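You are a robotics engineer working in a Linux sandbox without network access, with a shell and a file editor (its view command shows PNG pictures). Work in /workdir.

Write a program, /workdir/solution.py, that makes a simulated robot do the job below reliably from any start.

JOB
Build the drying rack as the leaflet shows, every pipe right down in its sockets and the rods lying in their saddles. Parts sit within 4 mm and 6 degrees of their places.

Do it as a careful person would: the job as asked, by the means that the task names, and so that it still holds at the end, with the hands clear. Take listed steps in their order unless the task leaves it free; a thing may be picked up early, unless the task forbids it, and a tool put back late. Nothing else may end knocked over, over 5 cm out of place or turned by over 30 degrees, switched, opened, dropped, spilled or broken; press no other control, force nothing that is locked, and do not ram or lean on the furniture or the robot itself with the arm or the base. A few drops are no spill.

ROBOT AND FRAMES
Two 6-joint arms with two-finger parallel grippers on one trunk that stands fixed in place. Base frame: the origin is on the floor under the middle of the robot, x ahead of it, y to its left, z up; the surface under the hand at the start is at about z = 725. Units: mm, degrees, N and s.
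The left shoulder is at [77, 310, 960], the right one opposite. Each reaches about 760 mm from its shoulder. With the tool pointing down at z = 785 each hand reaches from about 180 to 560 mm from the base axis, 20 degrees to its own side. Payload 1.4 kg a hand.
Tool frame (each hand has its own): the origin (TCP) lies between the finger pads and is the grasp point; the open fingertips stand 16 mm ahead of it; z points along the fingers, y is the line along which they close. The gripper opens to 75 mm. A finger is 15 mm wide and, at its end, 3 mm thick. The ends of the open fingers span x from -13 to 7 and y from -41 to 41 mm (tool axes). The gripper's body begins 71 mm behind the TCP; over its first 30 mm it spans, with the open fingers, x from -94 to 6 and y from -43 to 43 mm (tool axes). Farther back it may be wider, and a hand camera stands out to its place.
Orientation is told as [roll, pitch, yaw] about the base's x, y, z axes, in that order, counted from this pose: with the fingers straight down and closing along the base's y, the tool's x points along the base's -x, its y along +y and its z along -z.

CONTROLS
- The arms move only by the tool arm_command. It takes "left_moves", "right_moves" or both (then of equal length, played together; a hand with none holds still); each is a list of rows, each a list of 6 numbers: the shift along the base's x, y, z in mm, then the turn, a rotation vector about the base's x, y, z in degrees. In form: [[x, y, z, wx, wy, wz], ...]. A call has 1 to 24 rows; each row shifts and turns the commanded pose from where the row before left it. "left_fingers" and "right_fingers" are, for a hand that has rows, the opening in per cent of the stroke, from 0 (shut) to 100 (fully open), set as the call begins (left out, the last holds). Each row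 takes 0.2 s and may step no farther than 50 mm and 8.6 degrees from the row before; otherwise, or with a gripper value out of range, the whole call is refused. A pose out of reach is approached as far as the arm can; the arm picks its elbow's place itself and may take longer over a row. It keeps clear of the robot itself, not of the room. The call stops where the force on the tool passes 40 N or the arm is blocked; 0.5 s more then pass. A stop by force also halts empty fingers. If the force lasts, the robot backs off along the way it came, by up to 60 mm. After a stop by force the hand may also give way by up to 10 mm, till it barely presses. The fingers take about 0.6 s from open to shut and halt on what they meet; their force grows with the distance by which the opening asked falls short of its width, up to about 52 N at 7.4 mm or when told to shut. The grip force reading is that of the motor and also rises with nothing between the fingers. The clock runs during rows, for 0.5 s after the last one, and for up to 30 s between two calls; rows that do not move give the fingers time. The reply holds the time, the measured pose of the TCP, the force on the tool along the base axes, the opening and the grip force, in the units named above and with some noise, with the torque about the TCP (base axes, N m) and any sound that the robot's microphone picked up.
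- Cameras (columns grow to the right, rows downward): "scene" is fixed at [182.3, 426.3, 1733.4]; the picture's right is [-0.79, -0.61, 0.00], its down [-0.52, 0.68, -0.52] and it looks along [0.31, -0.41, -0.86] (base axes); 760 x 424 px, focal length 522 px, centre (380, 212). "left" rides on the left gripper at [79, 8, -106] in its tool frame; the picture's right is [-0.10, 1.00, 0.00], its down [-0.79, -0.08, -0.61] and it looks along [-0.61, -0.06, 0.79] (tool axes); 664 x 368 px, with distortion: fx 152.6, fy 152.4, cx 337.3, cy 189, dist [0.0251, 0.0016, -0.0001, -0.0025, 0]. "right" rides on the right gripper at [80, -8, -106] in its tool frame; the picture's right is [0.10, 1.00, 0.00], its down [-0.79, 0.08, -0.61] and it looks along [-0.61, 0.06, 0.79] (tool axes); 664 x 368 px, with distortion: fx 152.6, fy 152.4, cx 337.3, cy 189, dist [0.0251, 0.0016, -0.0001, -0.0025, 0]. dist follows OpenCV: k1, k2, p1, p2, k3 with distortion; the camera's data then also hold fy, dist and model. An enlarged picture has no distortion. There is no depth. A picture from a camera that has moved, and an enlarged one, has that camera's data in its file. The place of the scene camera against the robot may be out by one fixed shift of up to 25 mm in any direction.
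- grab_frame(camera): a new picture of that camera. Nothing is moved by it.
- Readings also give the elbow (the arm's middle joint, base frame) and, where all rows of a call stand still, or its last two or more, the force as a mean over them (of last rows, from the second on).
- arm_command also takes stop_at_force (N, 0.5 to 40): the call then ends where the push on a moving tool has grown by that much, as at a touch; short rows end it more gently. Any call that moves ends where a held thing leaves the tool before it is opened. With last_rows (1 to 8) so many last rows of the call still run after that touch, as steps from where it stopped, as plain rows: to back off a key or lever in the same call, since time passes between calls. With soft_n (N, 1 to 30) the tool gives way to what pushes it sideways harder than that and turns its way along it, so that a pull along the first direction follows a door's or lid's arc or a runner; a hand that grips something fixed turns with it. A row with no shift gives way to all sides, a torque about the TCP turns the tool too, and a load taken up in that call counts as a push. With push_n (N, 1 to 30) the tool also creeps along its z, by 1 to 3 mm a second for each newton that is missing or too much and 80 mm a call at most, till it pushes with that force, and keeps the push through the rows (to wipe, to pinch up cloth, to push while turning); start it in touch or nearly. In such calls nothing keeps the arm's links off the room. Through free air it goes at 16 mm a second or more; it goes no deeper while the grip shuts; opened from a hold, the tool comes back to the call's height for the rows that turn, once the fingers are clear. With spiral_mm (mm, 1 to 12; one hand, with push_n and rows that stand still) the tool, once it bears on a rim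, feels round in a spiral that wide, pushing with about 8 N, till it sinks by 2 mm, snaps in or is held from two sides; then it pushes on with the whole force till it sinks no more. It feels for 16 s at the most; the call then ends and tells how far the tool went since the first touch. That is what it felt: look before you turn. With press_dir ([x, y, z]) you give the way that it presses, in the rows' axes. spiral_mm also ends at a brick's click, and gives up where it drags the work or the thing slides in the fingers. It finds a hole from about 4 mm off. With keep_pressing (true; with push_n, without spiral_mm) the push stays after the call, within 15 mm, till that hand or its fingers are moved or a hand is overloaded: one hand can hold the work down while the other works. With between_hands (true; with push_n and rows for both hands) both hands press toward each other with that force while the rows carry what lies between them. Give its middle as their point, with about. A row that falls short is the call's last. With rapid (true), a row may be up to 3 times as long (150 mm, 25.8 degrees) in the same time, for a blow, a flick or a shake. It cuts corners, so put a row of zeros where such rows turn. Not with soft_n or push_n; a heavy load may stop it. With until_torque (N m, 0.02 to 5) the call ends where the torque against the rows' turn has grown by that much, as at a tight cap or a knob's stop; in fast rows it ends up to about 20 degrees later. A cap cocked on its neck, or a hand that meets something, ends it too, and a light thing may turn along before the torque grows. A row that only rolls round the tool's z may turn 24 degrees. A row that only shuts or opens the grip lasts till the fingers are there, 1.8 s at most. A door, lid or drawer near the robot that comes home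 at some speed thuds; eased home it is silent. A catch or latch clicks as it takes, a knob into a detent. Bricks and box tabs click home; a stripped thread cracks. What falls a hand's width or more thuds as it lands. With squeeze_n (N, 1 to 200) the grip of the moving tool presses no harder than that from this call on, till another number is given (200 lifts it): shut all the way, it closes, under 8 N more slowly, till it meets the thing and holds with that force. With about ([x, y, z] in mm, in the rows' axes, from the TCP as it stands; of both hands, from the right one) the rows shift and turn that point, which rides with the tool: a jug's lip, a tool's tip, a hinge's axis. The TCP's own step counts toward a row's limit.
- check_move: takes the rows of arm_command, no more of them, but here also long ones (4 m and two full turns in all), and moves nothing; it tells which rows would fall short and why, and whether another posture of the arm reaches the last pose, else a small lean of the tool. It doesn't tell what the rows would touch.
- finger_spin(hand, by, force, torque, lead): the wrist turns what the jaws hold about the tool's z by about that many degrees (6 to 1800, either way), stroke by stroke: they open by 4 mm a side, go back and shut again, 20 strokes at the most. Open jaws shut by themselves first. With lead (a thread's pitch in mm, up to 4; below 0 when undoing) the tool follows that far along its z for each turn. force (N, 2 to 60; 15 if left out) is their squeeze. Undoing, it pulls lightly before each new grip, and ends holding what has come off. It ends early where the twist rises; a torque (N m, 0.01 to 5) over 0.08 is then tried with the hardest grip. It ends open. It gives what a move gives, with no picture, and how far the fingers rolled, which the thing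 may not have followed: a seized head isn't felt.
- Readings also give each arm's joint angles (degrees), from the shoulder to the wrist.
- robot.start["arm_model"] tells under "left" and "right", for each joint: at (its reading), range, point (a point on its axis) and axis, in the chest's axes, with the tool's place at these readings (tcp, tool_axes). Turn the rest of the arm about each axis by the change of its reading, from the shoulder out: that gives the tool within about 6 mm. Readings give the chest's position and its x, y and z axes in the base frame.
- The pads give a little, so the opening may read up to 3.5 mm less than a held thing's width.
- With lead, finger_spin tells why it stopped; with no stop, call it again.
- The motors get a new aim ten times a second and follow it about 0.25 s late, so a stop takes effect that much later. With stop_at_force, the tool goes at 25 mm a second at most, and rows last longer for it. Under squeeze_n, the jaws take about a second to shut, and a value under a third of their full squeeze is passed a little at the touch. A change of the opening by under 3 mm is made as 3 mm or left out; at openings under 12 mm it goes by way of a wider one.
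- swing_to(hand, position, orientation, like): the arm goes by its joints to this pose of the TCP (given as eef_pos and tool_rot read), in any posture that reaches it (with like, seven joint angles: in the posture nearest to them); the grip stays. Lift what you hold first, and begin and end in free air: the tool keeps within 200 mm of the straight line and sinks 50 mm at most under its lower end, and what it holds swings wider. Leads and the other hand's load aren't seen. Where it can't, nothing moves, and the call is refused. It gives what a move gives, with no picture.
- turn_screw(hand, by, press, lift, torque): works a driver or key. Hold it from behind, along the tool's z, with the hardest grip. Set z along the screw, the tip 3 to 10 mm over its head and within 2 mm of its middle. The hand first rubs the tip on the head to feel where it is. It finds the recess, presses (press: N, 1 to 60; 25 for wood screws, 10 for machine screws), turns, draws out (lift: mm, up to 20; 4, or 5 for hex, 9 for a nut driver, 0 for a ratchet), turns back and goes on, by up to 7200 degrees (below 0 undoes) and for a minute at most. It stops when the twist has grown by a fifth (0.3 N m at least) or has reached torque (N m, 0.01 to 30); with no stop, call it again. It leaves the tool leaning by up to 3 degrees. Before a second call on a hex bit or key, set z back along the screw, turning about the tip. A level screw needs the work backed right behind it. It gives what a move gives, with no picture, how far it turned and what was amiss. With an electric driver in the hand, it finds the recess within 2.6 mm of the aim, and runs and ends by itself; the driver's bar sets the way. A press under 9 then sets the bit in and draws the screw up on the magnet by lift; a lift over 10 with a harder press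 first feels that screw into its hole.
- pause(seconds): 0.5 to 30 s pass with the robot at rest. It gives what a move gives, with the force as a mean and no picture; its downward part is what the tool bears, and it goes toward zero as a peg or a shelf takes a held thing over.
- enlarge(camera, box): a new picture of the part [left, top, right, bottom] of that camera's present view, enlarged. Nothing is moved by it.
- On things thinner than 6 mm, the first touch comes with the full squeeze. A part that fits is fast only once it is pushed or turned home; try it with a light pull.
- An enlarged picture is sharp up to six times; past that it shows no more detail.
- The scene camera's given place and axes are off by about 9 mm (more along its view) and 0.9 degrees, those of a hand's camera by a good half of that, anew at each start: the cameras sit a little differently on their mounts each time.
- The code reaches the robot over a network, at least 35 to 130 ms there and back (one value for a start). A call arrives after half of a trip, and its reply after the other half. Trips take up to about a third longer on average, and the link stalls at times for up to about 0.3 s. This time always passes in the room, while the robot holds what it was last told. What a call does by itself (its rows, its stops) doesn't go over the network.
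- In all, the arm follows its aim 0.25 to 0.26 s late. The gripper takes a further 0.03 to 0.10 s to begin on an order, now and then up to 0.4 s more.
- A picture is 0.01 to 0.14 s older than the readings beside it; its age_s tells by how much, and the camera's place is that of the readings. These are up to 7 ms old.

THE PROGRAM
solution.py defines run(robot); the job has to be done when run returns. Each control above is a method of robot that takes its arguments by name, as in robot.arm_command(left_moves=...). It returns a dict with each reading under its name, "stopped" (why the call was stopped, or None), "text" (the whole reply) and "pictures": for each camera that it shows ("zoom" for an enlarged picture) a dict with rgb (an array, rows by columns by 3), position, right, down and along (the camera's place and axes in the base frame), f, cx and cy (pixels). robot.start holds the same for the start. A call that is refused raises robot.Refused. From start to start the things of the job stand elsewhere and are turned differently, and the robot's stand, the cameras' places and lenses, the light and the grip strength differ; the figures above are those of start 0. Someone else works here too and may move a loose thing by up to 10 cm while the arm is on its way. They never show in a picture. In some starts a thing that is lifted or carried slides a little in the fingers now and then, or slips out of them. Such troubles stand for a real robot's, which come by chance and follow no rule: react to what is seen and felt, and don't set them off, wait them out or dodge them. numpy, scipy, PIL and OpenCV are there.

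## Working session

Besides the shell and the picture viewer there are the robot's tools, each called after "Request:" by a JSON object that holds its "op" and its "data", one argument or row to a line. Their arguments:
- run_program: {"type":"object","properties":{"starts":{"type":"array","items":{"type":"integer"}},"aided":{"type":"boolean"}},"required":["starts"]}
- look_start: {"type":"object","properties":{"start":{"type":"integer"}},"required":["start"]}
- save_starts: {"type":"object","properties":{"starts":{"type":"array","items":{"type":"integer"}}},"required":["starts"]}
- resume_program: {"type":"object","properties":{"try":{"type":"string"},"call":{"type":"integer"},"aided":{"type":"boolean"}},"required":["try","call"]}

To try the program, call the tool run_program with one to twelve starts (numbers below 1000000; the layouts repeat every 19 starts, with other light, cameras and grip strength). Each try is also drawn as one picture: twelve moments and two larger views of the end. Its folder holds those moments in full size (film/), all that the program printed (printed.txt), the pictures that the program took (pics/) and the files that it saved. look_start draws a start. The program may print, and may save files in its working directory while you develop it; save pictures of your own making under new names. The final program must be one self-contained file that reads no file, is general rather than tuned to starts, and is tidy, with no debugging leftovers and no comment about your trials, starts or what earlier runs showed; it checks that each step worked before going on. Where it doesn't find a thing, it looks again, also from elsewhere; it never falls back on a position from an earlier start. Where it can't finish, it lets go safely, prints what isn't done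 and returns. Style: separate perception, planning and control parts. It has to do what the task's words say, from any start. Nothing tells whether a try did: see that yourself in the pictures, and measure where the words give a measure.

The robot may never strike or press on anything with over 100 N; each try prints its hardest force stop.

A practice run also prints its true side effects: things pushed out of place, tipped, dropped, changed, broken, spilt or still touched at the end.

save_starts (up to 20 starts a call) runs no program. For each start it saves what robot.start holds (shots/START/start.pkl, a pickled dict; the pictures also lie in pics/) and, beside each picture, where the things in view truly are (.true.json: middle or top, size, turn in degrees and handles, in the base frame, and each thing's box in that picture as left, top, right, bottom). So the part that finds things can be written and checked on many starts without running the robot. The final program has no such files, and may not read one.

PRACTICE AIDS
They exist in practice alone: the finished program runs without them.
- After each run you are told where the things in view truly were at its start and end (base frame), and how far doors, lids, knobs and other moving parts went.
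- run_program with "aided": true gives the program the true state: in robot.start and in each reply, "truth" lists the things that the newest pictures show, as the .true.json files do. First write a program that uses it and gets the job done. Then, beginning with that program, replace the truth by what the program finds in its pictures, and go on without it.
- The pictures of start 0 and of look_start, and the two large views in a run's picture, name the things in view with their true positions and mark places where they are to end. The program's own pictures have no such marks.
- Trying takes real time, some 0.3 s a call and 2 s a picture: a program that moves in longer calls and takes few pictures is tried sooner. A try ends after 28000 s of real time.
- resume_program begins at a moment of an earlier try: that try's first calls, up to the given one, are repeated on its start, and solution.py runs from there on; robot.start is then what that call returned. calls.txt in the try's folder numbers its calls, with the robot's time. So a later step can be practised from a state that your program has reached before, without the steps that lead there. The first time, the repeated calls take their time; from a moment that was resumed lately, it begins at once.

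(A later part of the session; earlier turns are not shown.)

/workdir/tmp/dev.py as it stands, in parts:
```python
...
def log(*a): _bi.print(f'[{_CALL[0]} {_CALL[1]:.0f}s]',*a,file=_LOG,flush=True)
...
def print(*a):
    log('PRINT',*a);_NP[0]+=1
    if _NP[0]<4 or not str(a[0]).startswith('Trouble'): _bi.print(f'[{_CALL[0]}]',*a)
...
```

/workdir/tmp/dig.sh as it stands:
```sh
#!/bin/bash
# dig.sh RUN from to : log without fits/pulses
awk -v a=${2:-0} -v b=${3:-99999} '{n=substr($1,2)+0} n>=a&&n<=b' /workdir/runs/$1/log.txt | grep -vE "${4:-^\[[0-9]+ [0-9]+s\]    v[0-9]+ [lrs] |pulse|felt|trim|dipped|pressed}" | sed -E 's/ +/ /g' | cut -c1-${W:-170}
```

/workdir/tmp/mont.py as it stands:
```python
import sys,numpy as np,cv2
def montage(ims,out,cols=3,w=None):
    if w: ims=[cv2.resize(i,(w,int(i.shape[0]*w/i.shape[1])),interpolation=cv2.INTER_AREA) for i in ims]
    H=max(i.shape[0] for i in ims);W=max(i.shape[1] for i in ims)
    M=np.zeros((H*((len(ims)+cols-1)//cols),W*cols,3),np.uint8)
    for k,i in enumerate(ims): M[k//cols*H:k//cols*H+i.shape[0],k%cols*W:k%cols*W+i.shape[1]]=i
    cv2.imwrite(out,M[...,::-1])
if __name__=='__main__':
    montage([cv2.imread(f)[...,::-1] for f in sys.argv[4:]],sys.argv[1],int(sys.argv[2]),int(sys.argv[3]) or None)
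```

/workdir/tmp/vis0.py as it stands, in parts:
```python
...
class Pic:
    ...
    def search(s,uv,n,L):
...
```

View /tmp/m.png

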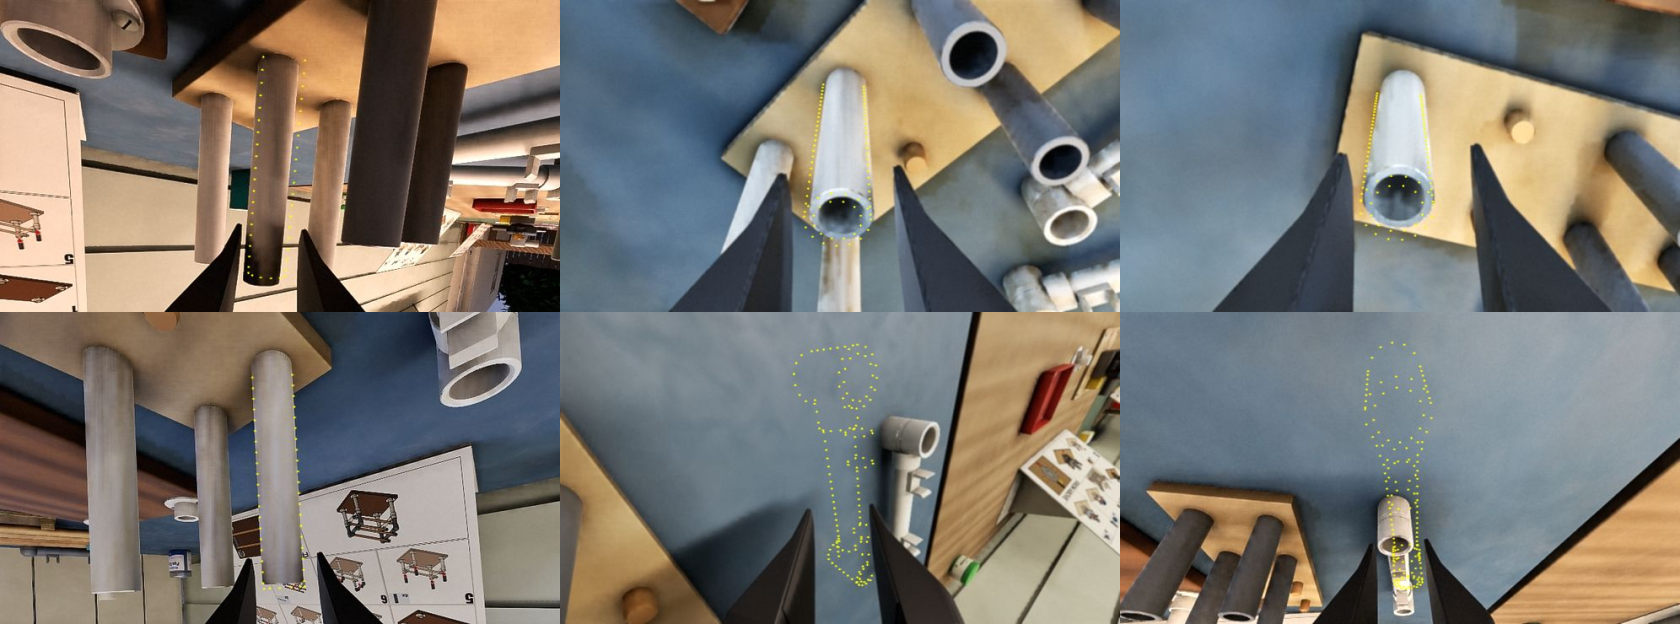

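```bash
cd /workdir; tmp/dig.sh 021_start191 535 665 'pulse|felt|NEW|\?|base| rod|tee rail|long pipe' | head -75
```

```text
[535 942s] v136 r f211 short pipe#15 s0.33 w0.23 n28 sh0.46 z0.8 d[ 0. -0.6 -0.2 0.2 -0.1 -0. ]
[535 942s] v136 r f211 elbow rail#20 s0.52 w0.52 n120 sh0.63 z1.6 d[ 0. -0.1 0.2 -0. 0.2 0.1]
[542 954s] trim 5.8 -> 3.8 in 7
[542 954s] LOWER lean 44 [-1.7 1. 4.8 -1.8 0.9 2.4] [ 9.7 -0. -2.6]
[543 955s] dipped [513.3 118.3 971. ] [-1.3, -0.9, 1.7]
[544 957s] pressed 3 0 [512.9 119. 969.2] [1.1, 0.2, 5.8]
[545 960s] pressed 5 10 [509.1 118.1 954.9] [2.1, 1.0, 7.5]
[545 960s] -> False [ -8.2 -0.6 -21.5 -8.1 -0.3 -16.7] [2.1, 1.0, 7.5]
[550 968s] v137 r f211 short pipe#15 s0.04 w0.04 n13 sh0.22 z0.1 d[-0. 0.1 0. 0. -0. -0. ]
[550 968s] v137 r f211 elbow rail#20 s0.17 w0.15 n121 sh0.63 z0.7 d[-0.7 -0. -0. -0.8 0.1 0.1]
[551 968s] v138 s f3096 short pipe#15 s0.17 w0.16 n70 sh0.64 z1.7 d[-5.1 -0.4 2. 0.3 -1.8 -0. ]
[551 968s] v138 s f3096 short pipe#14 s0.73 w0.69 n62 sh0.55 z0.6 d[-0.4 -0. 0. 0. -0.2 -0. ]
[551 968s] v138 s f3096 elbow rail#20 s0.17 w0.12 n188 sh0.83 z2.4 d[-0.9 1.9 -2.2 -0.1 -1.2 -0.5]
[553 973s] v139 r f209 elbow rail#20 s0.21 w0.21 n39 sh0.78 z1.6 d[ 0.4 -0.5 1.4 0.2 0.3 0.2]
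[560 986s] trim 3.9 -> 3.8 in 7
[561 986s] v140 r f209 elbow rail#20 s0.39 w0.39 n41 sh0.80 z0.2 d[ 0. 0.1 -0.2 -0. 0.2 0. ]
[568 996s] trim 3.6 -> 3.0 in 7
[568 996s] LOWER lean 54 [-0.1 -1.7 7.6 0.1 -2.7 9.6] [ 8.9 0.2 -4.1]
[569 998s] dipped [516. 115.7 962.2] [-1.1, -0.5, -1.5]
[572 1002s] pressed 6 0 [515.4 119.6 953.3] [1.8, -0.5, 9.2]
[574 1004s] v141 r f209 elbow rail#20 s0.43 w0.43 n40 sh0.80 z0.7 d[-0.1 -0. -0. -0. 0.1 0.1]
[574 1004s] -> True [ 1.3 4.5 -16.7 1.4 1.9 -18. ] [1.7, 1.0, 1.4]
[577 1008s] v142 r f268 elbow rail#20 s0.26 w0.26 n156 sh0.70 z0.6 d[-0.7 -0.4 0.9 0.1 0. -0.2]
[577 1008s] SEATED right [False] [-4.2 -3.2 -7.2 2.2 -2.7]
[578 1008s] v143 s f3478 elbow rail#20 s0.12 w0.12 n237 sh0.96 z1.4 d[ 0.9 0. 1.7 0.1 -0.2 -0. ]
[578 1008s] SEATED scene [False] [ -1.1 -6.4 -12.8 10.6 -1.8]
[580 1013s] v144 r f651 elbow rail#20 s0.61 w0.59 n175 sh0.79 z1.9 d[ 1.7 0.6 0.8 -0.3 0.2 0.1]
[580 1013s] SEATED right [False] [ -0.9 -6.4 -12.5 10.7 -1.5]
[582 1018s] v145 r f480 elbow rail#20 s0.58 w0.50 n190 sh0.89 z0.9 d[ 0.4 -0.2 -1. -0. -0.1 0.1]
[582 1018s] SEATED right [False] [ -1.4 -6.9 -13.1 10.7 -1.4]
[582 1018s] PRINT Trouble: a elbow rail does not sit right.
[582 1018s] RECOVER Failed('a elbow rail does not sit right') File "solution.py", line 2141, in build self.fit(arm, step) ~~~~~~~~^^^^^^^^^^^ File "solution.py", line 219
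[588 1036s] v146 l f299 elbow rail#20 s0.52 w0.44 n114 sh0.95 z0.9 d[ 0.6 -0.6 -0.2 0.1 0.1 -0.1]
[589 1036s] v147 l f287 short pipe#13 s0.45 w0.33 n44 sh0.76 z0.6 d[ 0.1 0.2 0.6 0. -0. 0. ]
[589 1036s] v147 l f287 short pipe#16 s0.70 w0.63 n31 sh0.53 z0.4 d[ 0.2 0. -0.3 -0. 0. -0. ]
[589 1036s] v147 l f287 short pipe#15 s0.07 w0.03 n17 sh0.29 z0.1 d[-0. 0. -0. -0. -0.1 -0. ]
[589 1036s] v147 l f287 short pipe#14 s0.43 w0.43 n24 sh0.32 z0.5 d[ 0. 0.3 0.1 0. 0. -0. ]
[589 1036s] SEATED left [None, None, None, None, True, True, True, True, True, True, None, None] [-7.2 -0.5 -1. -0.9 -3.8] [ 0.1 0. 0.2 -0.1 -0.1]
[589 1036s] PICK left elbow rail#20 [514. 123.8 937.9] lean 21 grip [-3. -0. 1.] 
[593 1046s] v148 l f238 elbow rail#20 s0.61 w0.61 n183 sh0.88 z1.1 d[-0.3 -0.1 -1.2 0.2 -0. 0.1]
[595 1049s] v149 l f222 elbow rail#20 s0.54 w0.51 n173 sh0.91 z2.9 d[ 1.5 1.8 0.6 -0.1 0.1 0.1]
[597 1053s] trim 1.9 -> 0.7 in 1
[601 1058s] v150 l f233 elbow rail#20 s0.66 w0.63 n136 sh0.69 z0.6 d[-0.6 -0.1 -0.2 -0.4 0.3 0.1]
[601 1058s] picked w 20.0 [-2.2 -0. 3. ]
[601 1058s] INSERT left elbow rail [120. 0. 226.] [507. 125.3 951. ]
[605 1065s] v151 l f220 elbow rail#20 s0.62 w0.60 n125 sh0.68 z0.1 d[-0. 0. -0.1 0. 0.1 -0. ]
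[606 1065s] v152 s f3087 short pipe#15 s0.06 w0.00 n58 sh0.54 z0.2 d[ 0.7 0.1 -0.3 -0. 0.2 0. ]
[606 1065s] v152 s f3087 short pipe#14 s0.68 w0.55 n73 sh0.65 z0.3 d[-0.1 0. -0.1 -0.1 0. -0. ]
[606 1065s] v152 s f3087 elbow rail#20 s0.64 w0.60 n120 sh0.53 z0.8 d[ 0.5 -0.3 -0.3 -0. -0.2 -0.1]
[608 1068s] v153 l f211 elbow rail#20 s0.57 w0.57 n117 sh0.68 z0.3 d[-0.1 0. 0. 0. 0. -0. ]
[608 1068s] trim 0.8 -> 0.8 in 0
[608 1068s] LOWER lean 33 [-0.2 -0.5 8.5 0.2 0.3 5.9] [-2.2 -0. 3. ]
[609 1071s] dipped [503.4 120.5 967.2] [0.1, -0.6, -1.0]
[610 1072s] pressed 3 0 [501.7 121.3 959.5] [0.4, 0.1, -0.7]
[613 1076s] pressed 6 0 [501.3 119.7 946.2] [2.6, 0.3, 5.2]
[615 1077s] v154 l f211 elbow rail#20 s0.33 w0.31 n117 sh0.68 z0.8 d[-0.1 0. -0. 0. 0. -0.1]
[615 1077s] -> True [ -3.2 -0.7 -29.2 -2.4 0.1 -18.7] [-0.3, -0.8, -1.0]
[618 1082s] v155 l f277 elbow rail#20 s0.21 w0.16 n196 sh0.85 z1.7 d[ 0.7 -0. 0.2 0.1 1.2 -0.6]
[618 1082s] SEATED left [False] [ -1.1 -7. -13.1 10.9 -2.1]
[619 1082s] v156 s f3478 elbow rail#20 s0.63 w0.55 n213 sh0.87 z0.8 d[ 1.3 -1.8 -1.7 0.1 -0. 0. ]
[619 1082s] SEATED scene [False] [ -1.4 -6.8 -12.9 10.8 -2.2]
[621 1086s] v157 l f480 elbow rail#20 s0.63 w0.61 n175 sh0.90 z1.2 d[ 1. 0.2 -0.8 0.2 0. -0.1]
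[621 1086s] SEATED left [False] [ -1.4 -7. -13.1 10.8 -2.4]
[623 1090s] v158 l f894 elbow rail#20 s0.56 w0.52 n322 sh0.89 z1.9 d[ 1. -1.7 -1.4 0.3 -0.1 0.2]
[623 1090s] SEATED left [False] [ -1.6 -7.4 -13.5 10.8 -2.6]
[623 1090s] PRINT Trouble: a elbow rail does not sit right.
[623 1090s] RECOVER Failed('a elbow rail does not sit right') File "solution.py", line 2141, in build self.fit(arm, step) ~~~~~~~~^^^^^^^^^^^ File "solution.py", line 219
[626 1095s] v159 l f305 elbow rail#20 s0.59 w0.53 n138 sh0.91 z1.3 d[ 0.2 -0.9 -0.6 -0. -0. 0. ]
[627 1095s] v160 l f282 short pipe#13 s0.47 w0.45 n44 sh0.77 z0.3 d[-0.1 0.1 -0. 0.5 -0. -0. ]
[627 1095s] v160 l f282 short pipe#15 s0.12 w0.08 n18 sh0.30 z0.4 d[ 0.9 0.2 -0.5 -0.1 0.4 0. ]
[627 1095s] v160 l f282 short pipe#14 s0.06 w0.04 n30 sh0.38 z0.1 d[ 0. -0. -0.1 0. 0.1 -0. ]
[627 1095s] SEATED left [None, None, None, None, True, True, True, True, True, None, None, None] [-7.2 -0.5 -1. -0.9 -3.8] [ 0. 0.2 0.1 -0.1 0. ]
[627 1095s] PICK left elbow rail#20 [514.4 123.5 937.6] lean 28 grip [-3. -0. 1.] 
[631 1106s] v161 l f217 elbow rail#20 s0.62 w0.59 n147 sh0.88 z1.6 d[-1.1 -1. -1.2 -0. -0.1 0.1]
[633 1108s] v162 l f216 elbow rail#20 s0.61 w0.61 n152 sh0.89 z1.3 d[ 0.8 -0.5 0.7 -0. 0. 0. ]
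```

```bash
cd /workdir; tmp/dig.sh 021_start191 500 536 'pulse|felt|NEW|base| rod|tee rail|long pipe' | head -30; cd runs/021_start191; python3 ../../tmp/mont.py /tmp/m.png 3 560 v133.jpg v134.jpg v135.jpg v137.jpg v138.jpg v143.jpg
```

```text
[500 889s] v131 r f211 short pipe#15 s0.06 w0.06 n12 sh0.19 z0.0 d[-0. 0. 0. -0. -0. 0.]
[500 889s] v131 r f211 elbow rail#20 s0.58 w0.57 n120 sh0.63 z0.3 d[ 0.1 0. -0.1 0. 0. 0. ]
[500 889s] v131 r f211 elbow rail#20? s0.58 w0.58 n120 sh0.63 z0.2 d[ 0.1 0.1 -0.2 0.1 0.2 0.1]
[507 901s] trim 4.3 -> 11.9 in 7
[508 901s] v132 r f211 short pipe#15 s0.19 w0.19 n25 sh0.42 z0.4 d[-0.1 0.1 0.5 -0.1 -0. -0. ]
[508 901s] v132 r f211 short pipe#15? s0.38 w0.34 n48 sh0.79 z3.1 d[ 0.7 -7.5 3. 2.8 -0.1 0. ]
[508 901s] v132 r f211 elbow rail#20 s0.58 w0.57 n120 sh0.63 z0.2 d[ 0. -0. -0. 0. 0. 0.]
[508 901s] v132 r f211 elbow rail#20? s0.59 w0.58 n120 sh0.63 z0.2 d[ 0. 0. -0.2 0.1 0.1 0.1]
[516 914s] trim 6.9 -> 2.2 in 7
[516 914s] LOWER lean 45 [-0.7 -0.6 5.8 -0.1 -0.7 5.2] [ 9.4 -0. -2.4]
[517 916s] dipped [515.2 117.8 975.7] [0.1, 0.5, 0.3]
[518 917s] pressed 3 0 [511.6 114. 964.5] [-0.1, -0.2, -0.5]
[519 918s] -> False [ 2.1 2.3 -4.7 2.8 1.9 -7.4] [0.8, 0.7, 0.1]
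[524 925s] v133 r f211 short pipe#15 s0.38 w0.21 n25 sh0.42 z0.5 d[ 0.1 0.4 0.2 -0.1 -0.1 -0. ]
[524 925s] v133 r f211 short pipe#15? s0.50 w0.50 n24 sh0.41 z0.5 d[ 0.2 0.4 2.6 -0.1 0.1 0. ]
[524 925s] v133 r f211 elbow rail#20 s0.57 w0.56 n121 sh0.63 z0.5 d[-0.4 -0. -0. 0.3 0.1 0.1]
[524 925s] v133 r f211 elbow rail#20? s0.57 w0.56 n121 sh0.63 z0.4 d[ 0. 0. -0.1 0.4 0.1 0.1]
[525 925s] v134 s f2872 short pipe#15 s0.08 w0.06 n78 sh0.77 z0.2 d[ 0.5 0. -0.2 -0. 0.2 0. ]
[525 925s] v134 s f2872 short pipe#15? s0.13 w0.07 n79 sh0.78 z2.1 d[-1.2 -2.5 10.5 2.1 -0.6 -0. ]
[525 925s] v134 s f2872 short pipe#14 s0.71 w0.67 n78 sh0.74 z0.5 d[-0.3 0.1 0.7 0. -0. 0. ]
[525 925s] v134 s f2872 elbow rail#20 s0.60 w0.58 n175 sh0.82 z0.8 d[-0. 0.1 -0.6 0. -0.1 0.1]
[525 925s] v134 s f2872 elbow rail#20? s0.59 w0.57 n175 sh0.82 z0.7 d[-0.2 0.1 -0.5 1.2 -0.2 0.2]
[527 930s] v135 r f211 short pipe#15 s0.54 w0.54 n13 sh0.21 z0.3 d[-0. -0.2 -0. -0. -0. -0. ]
[527 930s] v135 r f211 elbow rail#20 s0.56 w0.55 n121 sh0.63 z0.3 d[-0. -0. -0. -0. 0. -0.]
[527 930s] v135 r f211 elbow rail#20? s0.55 w0.55 n121 sh0.63 z0.3 d[-0. -0. -0. -0.2 0.1 -0. ]
[534 942s] trim 3.8 -> 2.6 in 7
[535 942s] v136 r f211 short pipe#15 s0.33 w0.23 n28 sh0.46 z0.8 d[ 0. -0.6 -0.2 0.2 -0.1 -0. ]
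[535 942s] v136 r f211 short pipe#15? s0.53 w0.38 n30 sh0.49 z0.8 d[-0.2 -0.8 -3.7 1.2 -0.6 -0. ]
[535 942s] v136 r f211 elbow rail#20 s0.52 w0.52 n120 sh0.63 z1.6 d[ 0. -0.1 0.2 -0. 0.2 0.1]
[535 942s] v136 r f211 elbow rail#20? s0.54 w0.53 n122 sh0.64 z0.2 d[-0. -0. 0. 0.1 0.5 0.2]
```

View /tmp/m.png

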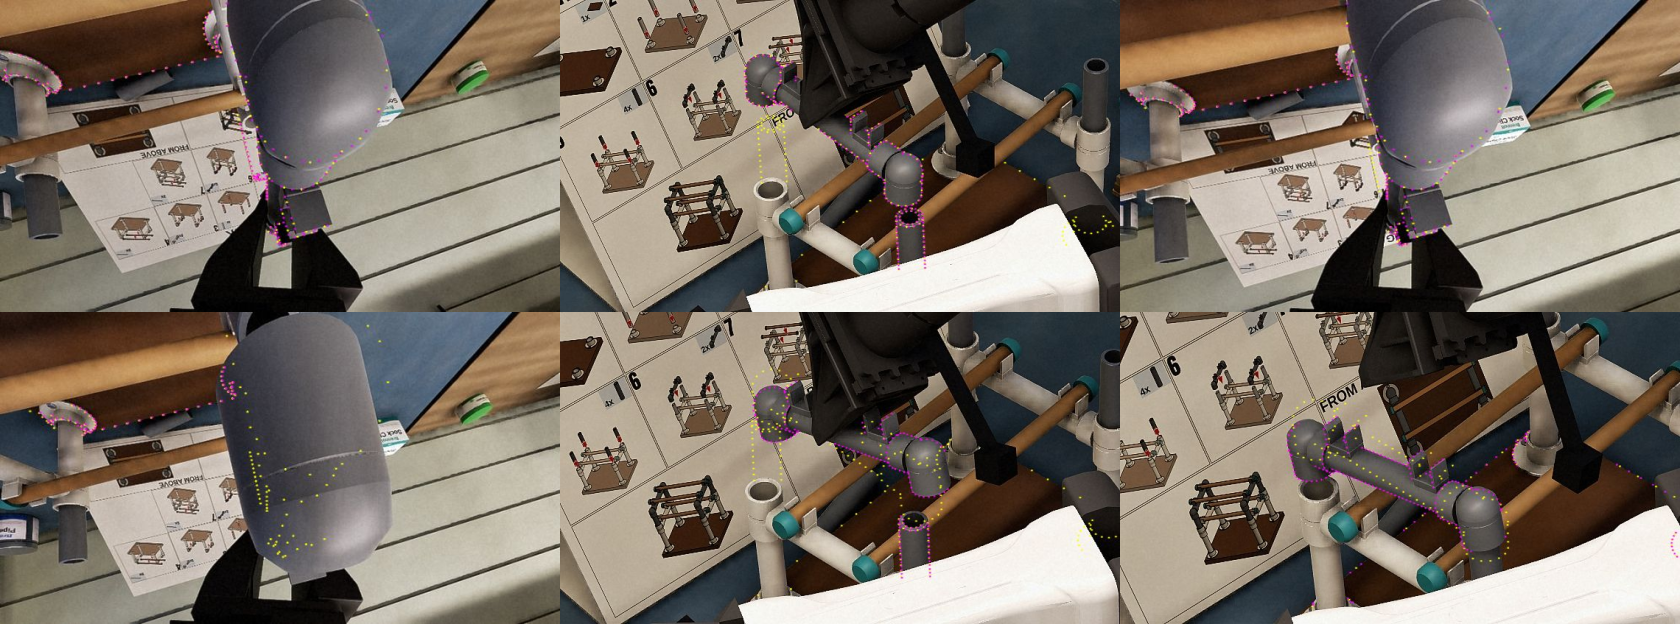

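```bash
cd /workdir; grep -E "short pipe#15|SOUND|TEXT" runs/021_start191/log.txt | sed -E 's/ +/ /g' | cut -c1-140 | awk '{n=substr($1,2)+0} n>300&&n<502' | head -40; grep -h -E "SOUND|TEXT" runs/021*/log.txt | sed -E 's/^\[[^]]*\] //; s/[0-9.]+/N/g' | cut -c1-150| sort | uniq -c
```

```text
[357 648s] PICK left short pipe#15 [386. 209.8 779.7] lean 30 grip [ 2.2 0. 10.1] 
[363 666s] v99 l f447 short pipe#15 s0.82 w0.72 n152 sh0.89 z1.7 d[-2. 0.8 -0.5 0.2 0.4 0. ]
[365 667s] v100 l f412 short pipe#15 s0.78 w0.67 n159 sh0.89 z1.8 d[ 0.2 1.4 -0. 0.2 0.1 0. ]
[371 676s] v101 l f469 short pipe#15 s0.82 w0.76 n127 sh0.61 z0.7 d[ 0.2 0.6 0.2 0.6 -0.1 -0. ]
[376 688s] v102 l f277 short pipe#15 s0.73 w0.62 n78 sh0.60 z0.5 d[ 0. -0.1 -0. -0.1 -0.1 0. ]
[377 688s] v103 s f3478 short pipe#15 s0.94 w0.92 n34 sh0.27 z0.6 d[ 1. -0.5 -0.6 -0. 0. 0. ]
[379 690s] v104 l f307 short pipe#15 s0.74 w0.66 n89 sh0.61 z0.6 d[-0.1 -0. -0. 0. 0.1 0. ]
[392 708s] v105 l f350 short pipe#15 s0.68 w0.65 n61 sh0.37 z0.2 d[-0. -0. 0. -0. 0. 0.]
[395 712s] v106 l f531 short pipe#15 s0.70 w0.57 n155 sh0.76 z0.8 d[ 0.8 0.2 -1.3 -0. -0. -0. ]
[477 857s] v125 r f211 short pipe#15 s0.90 w0.90 n10 sh0.17 z0.3 d[-0. 0.3 0. -0. -0. -0. ]
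[478 857s] v126 s f3117 short pipe#15 s0.76 w0.47 n60 sh0.56 z0.8 d[ 0.2 -1. -1. -0. -0. 0. ]
[480 860s] v127 r f211 short pipe#15 s0.90 w0.90 n12 sh0.19 z0.5 d[ 0.2 -0.4 -0.2 0.1 0. -0. ]
[496 886s] TEXT heard: thud
[496 886s] SOUND ['heard: thud']
[497 886s] v129 r f211 short pipe#15 s0.01 w0.01 n22 sh0.37 z0.1 d[ 0. 0. -0.1 -0. -0. -0. ]
[498 886s] v130 s f2872 short pipe#15 s0.09 w0.08 n76 sh0.75 z0.5 d[ 0.1 -0.1 -0.6 -0. -0. 0. ]
[498 886s] v130 s f2872 short pipe#15? s0.12 w0.08 n78 sh0.77 z0.5 d[ 0. -0.5 2.4 -0.1 0.3 -0. ]
[500 889s] v131 r f211 short pipe#15 s0.06 w0.06 n12 sh0.19 z0.0 d[-0. 0. 0. -0. -0. 0.]
      2 SOUND ['heard: thud']
      4 TEXT heard: thud
      1 TEXT right hand out of reach, approached as far as the arm can: row N (row N: joint N at its end (N is at the shoulder); short by N mm and N degrees)
      2 TEXT right hand out of reach, approached as far as the arm can: row N (row N: the arm can't take that pose from this posture; short by N mm and N degr
     11 TEXT right hand out of reach, approached as far as the arm can: row N (row N: the arm would meet the robot's body; short by N mm and N degrees)
      2 TEXT stopped in row N (left hand): the arm was blocked; the commanded pose is now the measured one
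      2 TEXT stopped in row N (left hand): the held thing left the tool; the commanded pose is now the measured one
      3 TEXT stopped in row N (right hand): the arm was blocked; the commanded pose is now the measured one
    665 TEXT stops so far: N
```

```bash
cd /workdir; tmp/dig.sh 021_start191 462 498 'NEW|base| rod|tee rail|long pipe|\?' | head -50; cd runs/021_start191; python3 ../../tmp/mont.py /tmp/m.png 3 560 v125.jpg v126.jpg v128.jpg
```

```text
[464 835s] felt [0.29 1.38 0.91 0.87 0.62 0.61]
[465 835s] v122 r f256 elbow rail#20 s0.61 w0.51 n165 sh0.80 z1.3 d[-0.7 0.1 -1.3 -0.2 0.4 0.1]
[467 837s] v123 r f236 elbow rail#20 s0.60 w0.54 n173 sh0.89 z1.1 d[-0.4 -0.2 -0.3 0. 0.3 0. ]
[468 839s] trim 1.0 -> 1.0 in 0
[472 844s] v124 r f248 elbow rail#20 s0.55 w0.51 n147 sh0.64 z1.5 d[ 1.4 -0.5 0.5 -1.3 0.2 -0.3]
[472 844s] picked w 20.0 [ 9.3 0. -2.6]
[472 844s] INSERT right elbow rail [120. 0. 226.] [507.1 125.2 951. ]
[476 857s] felt [0.3 1.51 0.6 0.81 0.42 0.54]
[477 857s] v125 r f211 short pipe#15 s0.90 w0.90 n10 sh0.17 z0.3 d[-0. 0.3 0. -0. -0. -0. ]
[477 857s] v125 r f211 elbow rail#20 s0.53 w0.47 n122 sh0.64 z0.6 d[ 0.1 0. -0.2 0.3 -0.2 -0.1]
[478 857s] v126 s f3117 short pipe#15 s0.76 w0.47 n60 sh0.56 z0.8 d[ 0.2 -1. -1. -0. -0. 0. ]
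[478 857s] v126 s f3117 short pipe#14 s0.65 w0.63 n67 sh0.59 z0.3 d[-0.3 0.3 0.1 -0.1 -0. -0. ]
[478 857s] v126 s f3117 elbow rail#20 s0.57 w0.51 n194 sh0.83 z2.0 d[-0.5 -1.6 -2.5 0.2 -0.2 0.3]
[480 860s] v127 r f211 short pipe#15 s0.90 w0.90 n12 sh0.19 z0.5 d[ 0.2 -0.4 -0.2 0.1 0. -0. ]
[480 860s] v127 r f211 elbow rail#20 s0.46 w0.45 n121 sh0.63 z1.2 d[-0.5 -0.1 0.1 -0. 0. -0.1]
[481 862s] pulse [ 0. 0.23 0. -0.06 -0.16 0. ] [-0.04 0.21 0.09 -0.28 -0.11 -0.06] [517.1 124. 981.9] [-1.2, -2.3, -2.0]
[482 864s] pulse [ 0. 0. 0. 0.16 -0.18 0.11] [-0.01 0.17 -0.11 0.39 -0.08 0.12] [516.3 123.4 980. ] [2.0, 2.4, 0.1]
[483 865s] pulse [ 0. 0. 0. -0.13 -0.13 0. ] [-0. -0.15 0.81 -0.34 -0.01 -0.08] [515.7 122.8 977. ] [-0.6, -1.5, -1.4]
[484 867s] pulse [ 0. -0.34 0. -0.34 -0.12 0.13] [ 0.02 -0.62 -0.4 -0.34 0. 0.12] [516.9 124.4 987.1] [1.8, 2.0, 0.2]
[485 868s] pulse [ 0. 0.42 0. 0.26 -0.05 0. ] [-0.07 -0.18 1.32 -0.25 -0.08 -0.04] [515.6 122.4 980.6] [-0.7, -1.3, -1.7]
[486 870s] pulse [ 0. 0. 0. -0.39 -0.18 0.11] [ 0.03 0.22 0.07 -0.56 -0.1 0.09] [516.5 124.2 979.3] [2.7, 1.7, -0.2]
[487 871s] pulse [ 0. -0.24 0. 0.09 0. 0. ] [-0.04 -0.33 0.28 -0.24 -0.09 -0.08] [516.6 124. 981.4] [0.1, -0.3, -0.9]
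[487 871s] trim 1.4 -> 1.0 in 7
[487 871s] LOWER lean 45 [0.4 0.3 7.2 0.6 0.2 6.2] [ 9.6 -0. -2.7]
[488 873s] dipped [517.9 124.1 977. ] [-0.7, -1.4, -0.7]
[489 874s] pressed 3 0 [514.6 122.4 969.1] [0.1, -0.3, 0.4]
[490 878s] pressed 5 10 [513.6 120.8 955.6] [1.5, 0.4, 5.0]
[492 880s] pressed 6 0 [514.5 122.9 956.8] [3.0, 1.3, 6.8]
[494 881s] v128 r f211 elbow rail#20 s0.45 w0.39 n121 sh0.63 z1.2 d[-0.4 -0.1 0.1 -0.1 -0.1 -0. ]
[494 881s] -> False [ -0.4 -1.5 -13.5 -0.2 -1. -17.2] [2.3, 1.4, 0.4]
[496 886s] TEXT heard: thud
[496 886s] SOUND ['heard: thud']
[497 886s] v129 r f211 short pipe#15 s0.01 w0.01 n22 sh0.37 z0.1 d[ 0. 0. -0.1 -0. -0. -0. ]
[497 886s] v129 r f211 elbow rail#20 s0.58 w0.55 n120 sh0.63 z0.4 d[ 0. -0. 0.1 0.4 -0.1 -0. ]
[498 886s] v130 s f2872 short pipe#15 s0.09 w0.08 n76 sh0.75 z0.5 d[ 0.1 -0.1 -0.6 -0. -0. 0. ]
[498 886s] v130 s f2872 short pipe#14 s0.75 w0.66 n78 sh0.74 z0.7 d[ 0.1 0.5 0.6 -0. 0. -0. ]
[498 886s] v130 s f2872 elbow rail#20 s0.60 w0.59 n183 sh0.85 z1.6 d[-1.3 0.9 -0.3 0. -0. 0.2]
```

View /tmp/m.png

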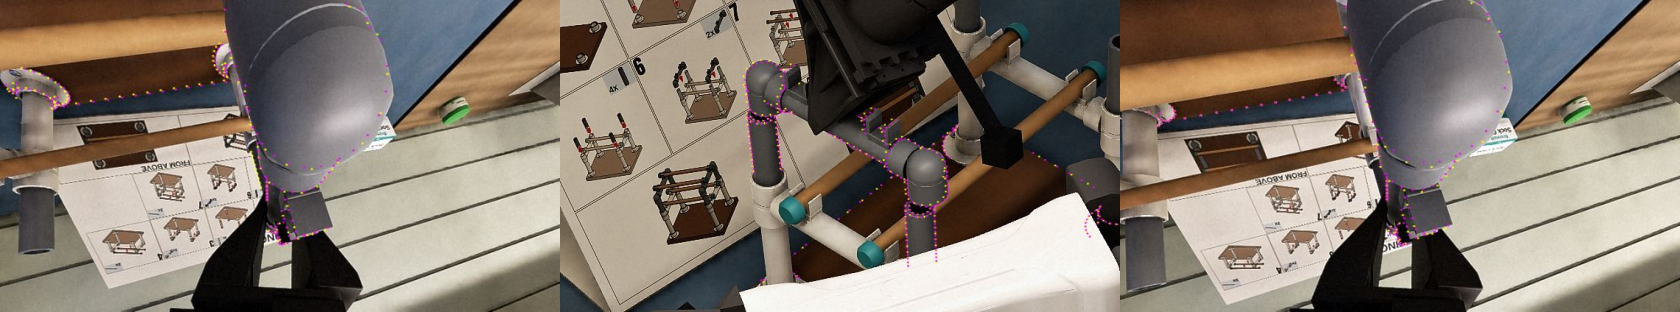

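```bash
cd /workdir; cat > tmp/ins.py <<'EOF'
import sys,re,glob
for f in sorted(glob.glob(f'/workdir/runs/{sys.argv[1]}*/log.txt')):
    out='';cur=None
    for l in open(f):
        l=re.sub(' +',' ',l.strip());n=l.split()[0][1:]
        if ' INSERT ' in l:
            cur=sys.argv[2] in l
            if cur: out+='\n '+n+' '+' '.join(l.split()[3:5])+':'
        elif ' PICK ' in l:
            cur=False
            if 'seated' in l: out+='\n STAGED'
        elif cur and 'LOWER' in l: out+=' L'+l.split()[4]+' '
        elif cur and 'pressed' in l: w=l.split();out+={'0':'p','10':'s','16':'r'}[w[4]]+w[3]
        elif cur and '] -> ' in l:
            g=[float(x) for x in re.search(r'-> \w+ \[([^\]]*)\]',l).group(1).split()]
            out+=' '+l.split()[3][0]+str([round(x) for x in g[2::3]]).replace(' ','')
        elif cur and 'SEATED' in l: out+=' '+l.split()[4][1]
        elif cur and ('thud' in l and 'TEXT' in l or 'PRINT' in l): out+=' !'+l[l.index(']')+7:][-25:]
    print(f.split('/')[3][-3:],out)
EOF
python3 tmp/ins.py 021 rail
```

```text
190 
 239 left tee: L53 p6 T[-18,-20] T
 275 left tee: L31 p6 T[-19,-20] T
191 
 198 left tee: L35 p3p6 T[-19,-19] T
 230 left tee: L16 p3p6 T[-21,-21] T
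 472 right elbow: L45 p3s5p6 F[-14,-17] !heard: thud L45 p3 F[-5,-7] L44 p3s5 F[-22,-17] L54 p6 T[-17,-18] F F F F ! rail does not sit right. N
 601 left elbow: L33 p3p6 T[-29,-19] F F F F ! rail does not sit right. N
 638 left elbow: L36 p3p6 T[-28,-19] F N F F ! rail does not sit right. N
 675 left elbow: L30 p6 T[-34,-18] F F F F ! rail does not sit right. N
 716 right elbow: L49 p6 T[-29,-19] F F F F ! rail does not sit right. N
 755 left elbow: L61 p3p6 T[-34,-18] F N F F ! rail does not sit right. N F N F F ! pipe does not sit right. N F F F F ! pipe does not sit right. N
194 
196 
 185 left tee: L20 p3p6 T[-20,-20] T
 STAGED
 231 left tee: L41 p3p6 T[-20,-19] T
 263 left tee: L40 p6 T[-20,-18] T
197 Traceback (most recent call last):
  File "/workdir/tmp/ins.py", line 5, in <module>
    l=re.sub(' +',' ',l.strip());n=l.split()[0][1:]
                                   ~~~~~~~~~^^^
IndexError: list index out of range
```

```bash
cd /workdir; sed -i "s/        l=re.sub(' +',' ',l.strip());n=/        if not l.startswith('['): continue\n        l=re.sub(' +',' ',l.strip());n=/" tmp/ins.py; python3 tmp/ins.py 021 rail | tail -n +19; python3 tmp/ins.py 021 rod | tr -d '\n' | sed 's/right rod//g; s/left rod//g'; echo; python3 tmp/ins.py 021 pipe | grep -E "F|!|r5|^[0-9]"
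```

```text
197 
198 
 191 left tee: !heard: thud ! is now the measured one. T
 244 left tee: L12 p3p6 T[-21,-19] T ! be brought to its place. N ! be brought to its place. N ! be brought to its place. N ! be brought to its place. N ! be brought to its place. N ! be brought to its place. N ! be brought to its place. N ! be brought to its place. N ! be brought to its place. N ! be brought to its place. N ! be brought to its place. N ! be brought to its place. N
199 
 204 left tee: L32 p6 T[-19,-20] T
 239 left tee: L22 p3p6 T[-20,-20] T
 570 right elbow: L31  F[-5,-7] !heard: thud L31 p3p6 T[-34,-17] F N F F ! rail does not sit right. N
 622 left elbow: L35 p3p6 T[-19,-20] T
 659 right elbow: L30 p3s5 F[-30,-20] L29 p3p6 T[-27,-19] F N F F ! rail does not sit right. N N N N N
 737 left elbow: L35 p6 T[-32,-17] F F F F ! rail does not sit right. N
 781 right elbow: ! joint could not be seen. N F N F T F F F F ! pipe does not sit right. N F N F F ! pipe does not sit right. N ! be brought to its place. N ! be brought to its place. N
201 
 241 left tee: L21 p3p6 T[-20,-20] T
 STAGED
 278 right tee: L42 p3p6 T[-17,-16] T
 322 left tee: L23 p6 T[-20,-19] T
 583 right elbow: L11 p6 T[-20,-19] T
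 STAGED
 616 right elbow: L44 p6 T[-21,-20] T
 STAGED
 645 right elbow: L45 p6 T[-20,-21] T
 689 right elbow: L21 p3p6 T[-21,-21] T
203 
 190 left tee: L16 p3 F[-8,-8] L16 p3p6 T[-20,-20] T
 238 left tee: L1 p3p6 T[-19,-20] T
 488 right elbow: L31 p3s5p6 T[-19,-20] T
 STAGED
 522 left elbow: L23 p6 T[-19,-19] T
 558 right elbow: L31 p6 T[-20,-19] T
204 
 180 left tee: L16 p6 T[-20,-20] T
 212 left tee: L9 p3p6 T[-19,-19] T
 540 right elbow: L31 p3p6 T[-20,-20] T
 577 right elbow: L13 p3p6 T[-18,-17] T
206 
 194 right tee: L31 p6 T[-20,-20] T
 244 left tee: L21 p6 T[-20,-20] T
 581 right elbow: L42 p3p6 T[-20,-19] T
 STAGED
 620 left elbow: L51 p3p6 T[-18,-19] T
 659 right elbow: L42 p3p6 T[-20,-19] T
207 
190  309 : L21 p6 T[-12,-13] T 350 : L21 p3p6 T[-12,-14] T191  268 : L32 p6 T[-12,-14] T 298 : L15 p3p6 T[-13,-15] T194 196  STAGED 293 : L21 p6 T[-14,-13] F T 324 : L24 p3p6 T[-12,-11] T197 198 199  272 : L36 p6 T[-12,-13] T 316 : L24 p3s5p6s6 F[-6,-8] L25 p3s5p6s6 F[-5,-9] L26 p3p6s6 F[-6,-8] L27 p3s5p6 T[-12,-13] T201  STAGED 356 : L31 p3p6 T[-12,-14] T 391 : L22 p6 T[-12,-13] T STAGED STAGED 720 : L37 p6 T[-13,-13] T 764 : L32 p6 T[-11,-14] T N ! The rack is built.203  271 : L37 p3p6 T[-12,-14] T 316 : L30 p3p6 T[-12,-14] T STAGED 591 : L49 p3p6 T[-12,-14] T 626 : L36 p3p6 T[-11,-15] T N ! The rack is built.204  246 : L10 p6 T[-12,-11] T 276 : L2 p6 T[-12,-10] T 609 : ! Trouble: no clear way. N 615 : L21 p6 T[-12,-13] T 659 : L16 p6 T[-13,-11] T N ! The rack is built.206  285 : L51 p6 T[-10,-20] T 329 : L36 p3s5r5p6s6 F[-6,-6] L40 p3s5p6s6 F[-6,-8] L41 p3s5p6s6 F[-5,-8] L43 p6 T[-14,-13] T STAGED 704 : L55 p3s5r5p6s6 F[-5,-8] L56 p3s5p6s6 F[-5,-8] L55 p3s5 ! is now the measured one. N 806 : L55  ! is now the measured one. N 833 : L73 p3s5 ! is now the measured one.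 N 886 : ! Trouble: no clear way. ! Trouble: no clear way. ! Trouble: no clear way. ! Trouble: no clear way. ! Trouble: no clear way. ! Trouble: no clear way. ! Trouble: no clear way. ! Trouble: no clear way. ! Trouble: no clear way. ! Trouble: no clear way. ! Trouble: no clear way. ! Trouble: no clear way. ! Trouble: no clear way. ! Trouble: no clear way. ! Trouble: no clear way. !not finish: no clear way. !not finish: no clear way. ! Not fitted: 2 x rod207 
190 
 517 left short: L10 p6s6 F[-14] L11 p3p6s6 F[-13] L9 p6s6 F[-13] L9 p6s6 F[-11] L10 p6s6 F[-13] L9 p6s6 F[-11] !short pipe did not go in. N
 655 left short: L10 p3s5p6s6 F[-12] L9 p3s5p6s6 F[-11] L8 p3s5p6s6 F[-12] L9 p3s5p6s6 F[-12] L9 p3s5p6s6 F[-13] L10 p3s5r5p6s6 F[-13] !short pipe did not go in. N
191 
194 
 40 left long: !heard: thud ! is now the measured one.
 134 left long: L20 p6 T[-18] T ! be brought to its place. T ! be brought to its place. T ! be brought to its place. T ! be brought to its place. T ! be brought to its place. T ! be brought to its place. T ! be brought to its place. T ! be brought to its place. T ! be brought to its place. T ! be brought to its place. T ! be brought to its place. T ! be brought to its place. T ! be brought to its place. T ! be brought to its place. T ! be brought to its place. T ! be brought to its place. T ! be brought to its place. T ! be brought to its place. T ! be brought to its place. !hort pipe, 2 x elbow rail
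196 
 433 left short: ! Trouble: no clear way. N
197 
 106 left long: L10 p3s5r5 F[3] L11 p3s5r5 F[2] L11 p6 T[-16] T
198 
199 
201 
 41 left long: L71 p3 ! is now the measured one.
 60 left long: L71 p3 ! is now the measured one.
203 
204 
 365 right short: ! Trouble: no clear way. N
 371 right short: L32 p3s5 F[-2] L32 p6 T[-20] T
 501 left short: ! Trouble: no clear way. N T
206 
207 
 112 left long: L30 p6 T[-19] T ! be brought to its place. T ! be brought to its place. T ! be brought to its place. T ! be brought to its place. T ! be brought to its place. T ! be brought to its place. T ! be brought to its place. T ! be brought to its place. T ! be brought to its place. T ! be brought to its place. T ! be brought to its place. T ! be brought to its place. T ! be brought to its place. T ! be brought to its place. T ! be brought to its place. T ! be brought to its place. T ! be brought to its place. T ! be brought to its place. T ! be brought to its place. !hort pipe, 2 x elbow rail
```

```bash
cd /workdir; tmp/dig.sh 021_start194 24 62 'pulse|felt|trim|\?|short pipe|base|rod|rail|stops so' | head -50; grep SURVEYED runs/021_start194/log.txt | tail -1 | cut -c1-900
```

```text
[28 88s] PICK left long pipe#13 [611.9 374.3 794.5] lean 40 grip [19.8 -0. 28.2] 
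[33 106s] v17 l f354 long pipe#13 s0.74 w0.50 n152 sh1.00 z1.1 d[-0.5 0.3 1.6 0. -0.4 -0. ]
[35 108s] v18 l f343 long pipe#13 s0.68 w0.44 n144 sh0.90 z4.5 d[ 0.7 3.4 0.3 0.1 -0.2 0. ]
[40 115s] v19 l f391 long pipe#13 s0.77 w0.67 n142 sh0.72 z1.4 d[ 0.9 -0.5 1. 0.3 -0. -0. ]
[40 115s] picked w 19.6 [17.9 0.1 27.8]
[40 115s] INSERT left long pipe [-120. -80. 77.5] [566. -33.5 802.5]
[41 118s] TEXT heard: thud
[41 118s] TEXT stopped in row 10 (left hand): the held thing left the tool; the commanded pose is now the measured one
[41 118s] STOPPED time_s: 117.8 left_eef_pos: [587.3, 313.9, 982.2] left_tool_rot: [-1.9, -40.5, -39.5] left_force: [0.2, 0.3, -0.9] left_torque: [0.01, 0.02, -0.02] left
[41 118s] PRINT Trouble: stopped in row 10 (left hand): the held thing left the tool; the commanded pose is now the measured one.
[41 118s] RECOVER Stopped('stopped in row 10 (left hand): the held thing left the tool; the commanded pose is now the measured one') arm.travel(corners, **options) ~~~~~~
[41 118s] FORGET long pipe#13 [590.6 312.2 949.2]
[44 123s] SURVEY (array([590.6, 312.2, 725. ]),)
[45 123s] v20 s f983 block s0.94 w0.91 n26 sh0.76 z0.3 d[-0.2 -0.6 0.5 0. 0. -0. ]
[45 123s] v20 s f983 long pipe#10 s0.75 w0.71 n62 sh0.91 z0.2 d[-0. -0.2 0.1 -0. -0. 0. ]
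[45 123s] v20 s f983 long pipe#11 s0.78 w0.77 n49 sh0.72 z0.3 d[-0.2 -0.1 0.1 0. 0.1 0. ]
[45 123s] v20 s f983 long pipe#12 s0.75 w0.71 n62 sh0.91 z0.3 d[-0.2 -0.1 0.1 0.1 0.1 0. ]
[47 130s] v21 l f277 block s0.91 w0.91 n17 sh0.50 z0.6 d[-0.1 -0.4 0.1 0. -0. 0. ]
[47 130s] v21 l f277 long pipe#10 s0.93 w0.91 n64 sh0.91 z0.8 d[ 0.2 -0.6 -0. 0.1 0. -0. ]
[47 130s] v21 l f277 long pipe#11 s0.93 w0.92 n64 sh0.91 z0.4 d[-0.1 -0.1 0.2 -0.1 0. -0. ]
[47 130s] v21 l f277 long pipe#12 s0.86 w0.85 n55 sh0.81 z0.3 d[ 0. -0.1 0.1 0. -0. -0. ]
[49 136s] v22 l f279 block s0.86 w0.86 n23 sh0.68 z0.6 d[-0.2 0.3 0.5 0. 0. -0. ]
[49 136s] v22 l f279 long pipe#10 s0.95 w0.92 n62 sh0.91 z1.0 d[ 0.1 0.4 0. -0. 0. -0. ]
[49 136s] v22 l f279 long pipe#11 s0.89 w0.88 n62 sh0.91 z0.7 d[-0.1 0.2 0.1 -0.1 0. 0. ]
[49 136s] v22 l f279 long pipe#12 s0.83 w0.82 n54 sh0.79 z0.2 d[ 0.1 0.1 -0. 0. -0. 0. ]
[51 142s] v23 l f308 long pipe#10 s0.86 w0.85 n50 sh0.54 z1.2 d[ 0.1 -0.6 0. 0. 0. -0. ]
[51 142s] v23 l f308 long pipe#12 s0.91 w0.88 n57 sh0.68 z0.9 d[-0.1 -0.2 0.4 0. -0. -0. ]
[51 142s] v23 NEW long pipe#13 s0.46 w0.35 [773.7 207.3 736.4]
[53 150s] v24 l f327 long pipe#10 s0.78 w0.63 n84 sh0.62 z2.4 d[-0.5 2.4 1.3 -0. 0.1 0. ]
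[53 150s] v24 l f327 long pipe#11 s0.72 w0.69 n33 sh0.21 z1.0 d[-0. 0.4 0. -0.1 0. 0. ]
[53 150s] v24 l f327 long pipe#12 s0.92 w0.82 n93 sh0.78 z0.6 d[-0.1 0.2 0.4 0. -0.1 0. ]
[53 150s] v24 l f327 long pipe#13 s0.31 w0.14 n62 sh0.91 z0.3 d[ 0.2 -0. 0. -0.2 0.2 -0.1]
[53 150s] v24 NEW long pipe#25 s0.46 w0.31 [640.5 346.8 772.2]
[53 150s] FORGET long pipe#25 [639.5 347.3 773.1]
[55 158s] v25 l f309 long pipe#10 s0.89 w0.89 n24 sh0.35 z0.7 d[ 0.2 -0.3 -0.1 0. 0. -0. ]
[55 158s] v25 l f309 long pipe#12 s0.89 w0.88 n53 sh0.78 z1.1 d[ 0.2 -0.7 -0.1 -0.1 -0. -0.1]
[55 158s] v25 l f309 long pipe#13 s0.58 w0.58 n68 sh1.00 z0.7 d[-2.2 1.4 1.5 0. 0.1 -0. ]
[55 158s] PICK left long pipe#11 [551.3 383.8 794.6] lean 40 grip [-3. -0. 1.] 
[59 167s] v26 l f344 long pipe#11 s0.76 w0.53 n170 sh1.00 z1.4 d[ 1.1 0.6 1.3 0.1 -0.4 -0. ]
[61 169s] v27 l f333 long pipe#11 s0.84 w0.67 n119 sh0.88 z3.7 d[ 0.4 2.5 -0.1 -0. -0. 0. ]
[53 150s] SURVEYED [('base', 12, 496, 93, 725), ('rod#8', 8, 518, -103, 749), ('block', 1, 518, 360, 725), ('long pipe#10', 6, 543, 328, 795), ('long pipe#11', 5, 551, 384, 795), ('long pipe#12', 6, 603, 319, 795), ('short pipe#14', 4, 424, 346, 780), ('short pipe#15', 4, 433, 402, 780), ('short pipe#16', 4, 484, 337, 780), ('short pipe#17', 4, 492, 393, 780), ('tee rail#18', 7, 699, 393, 747), ('tee rail#19', 4, 576, 559, 747), ('rod#20', 6, 518, -182, 749), ('rod#21', 4, 518, -220, 749), ('elbow rail#22', 2, 636, -397, 747), ('elbow rail#23', 2, 519, -294, 747), ('rod#24', 3, 517, -140, 749), ('long pipe#13', 2, 776, 218, 735)] ends -521.1 755.559946829568
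```

```bash
cd /workdir; tmp/dig.sh 021_start198 186 232 'pulse|felt|trim|\?|short pipe|long pipe|base|rod|elbow|stops so|block' | head -40; cd runs; python3 ../tmp/mont.py /tmp/m.png 2 800 021_start194/v020.jpg $(ls 021_start198/v*.jpg | sed -n '57p;58p;59p')
```

```text
[186 335s] v53 l f215 tee rail#18 s0.66 w0.61 n316 sh0.99 z3.8 d[-0.8 2.5 0.1 0.1 -0.1 0. ]
[191 342s] v54 l f226 tee rail#18 s0.59 w0.57 n239 sh0.74 z0.6 d[ 0.6 0.2 0. -0.2 -0. 0.1]
[191 342s] picked w 20.4 [-4.1 0.1 0.9]
[191 342s] INSERT left tee rail [-120. 0. 137.] [455.5 -15.7 862. ]
[192 346s] TEXT heard: thud
[192 346s] TEXT stopped in row 13 (left hand): the held thing left the tool; the commanded pose is now the measured one
[192 346s] PRINT Trouble: stopped in row 13 (left hand): the held thing left the tool; the commanded pose is now the measured one.
[192 346s] RECOVER Stopped('stopped in row 13 (left hand): the held thing left the tool; the commanded pose is now the measured one') arm.travel(corners, **options) ~~~~~
[192 346s] FORGET tee rail#18 [485.1 366.2 942.6]
[195 351s] SURVEY (array([485.1, 366.2, 725. ]),)
[196 351s] v55 s f942 tee rail#17 s0.68 w0.62 n127 sh0.86 z0.7 d[ 0.5 -0.6 -0.3 -0. -0. 0. ]
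[198 360s] v56 l f285 tee rail#17 s0.61 w0.48 n120 sh0.75 z0.3 d[-0. 0.1 0.2 0. -0.1 -0. ]
[200 368s] v57 l f295 tee rail#17 s0.60 w0.51 n150 sh0.97 z0.7 d[-0.1 -0.1 -0.4 -0.1 -0. -0. ]
[202 377s] v58 l f299 tee rail#17 s0.42 w0.42 n29 sh0.18 z0.3 d[ 0. 0.1 0.1 0. -0. 0. ]
[204 385s] v59 l f308 tee rail#17 s0.64 w0.44 n74 sh0.48 z0.3 d[ 0. -0.4 0. -0. -0.1 -0.1]
[206 392s] v60 l f298 tee rail#17 s0.21 w0.10 n38 sh0.25 z0.4 d[ 0.1 -0.1 0.2 -0. -0. -0. ]
[208 400s] v61 l f307 tee rail#17 s0.57 w0.48 n135 sh0.79 z4.4 d[-5. 0.7 -1.1 -0. 0. -2.7]
[210 410s] v62 l f287 tee rail#17 s0.49 w0.49 n113 sh0.66 z0.9 d[-0.7 0.2 -0.1 0. 0. 0.1]
[213 426s] v63 r f304 tee rail#17 s0.55 w0.52 n154 sh1.00 z1.3 d[-0.7 0.6 0.5 0.1 -0.1 0.1]
[226 480s] v69 l f303 tee rail#17 s0.54 w0.45 n149 sh0.89 z0.6 d[-0.1 -0.2 -0.3 -0. -0. -0. ]
[227 480s] SEATED left [True, True, True, True] [-0.1 0.6 1.3 0.1 -0.1] [-0.2 0.3 0.5 0.1 -0.1]
[227 480s] PICK left tee rail#17 [632. 190.4 747.6] lean 11 grip [-18. -0. 8.] 
[232 492s] v71 l f272 tee rail#17 s0.72 w0.67 n300 sh1.00 z2.8 d[ 3.3 -0.5 0.3 0.3 0.4 -0. ]
```

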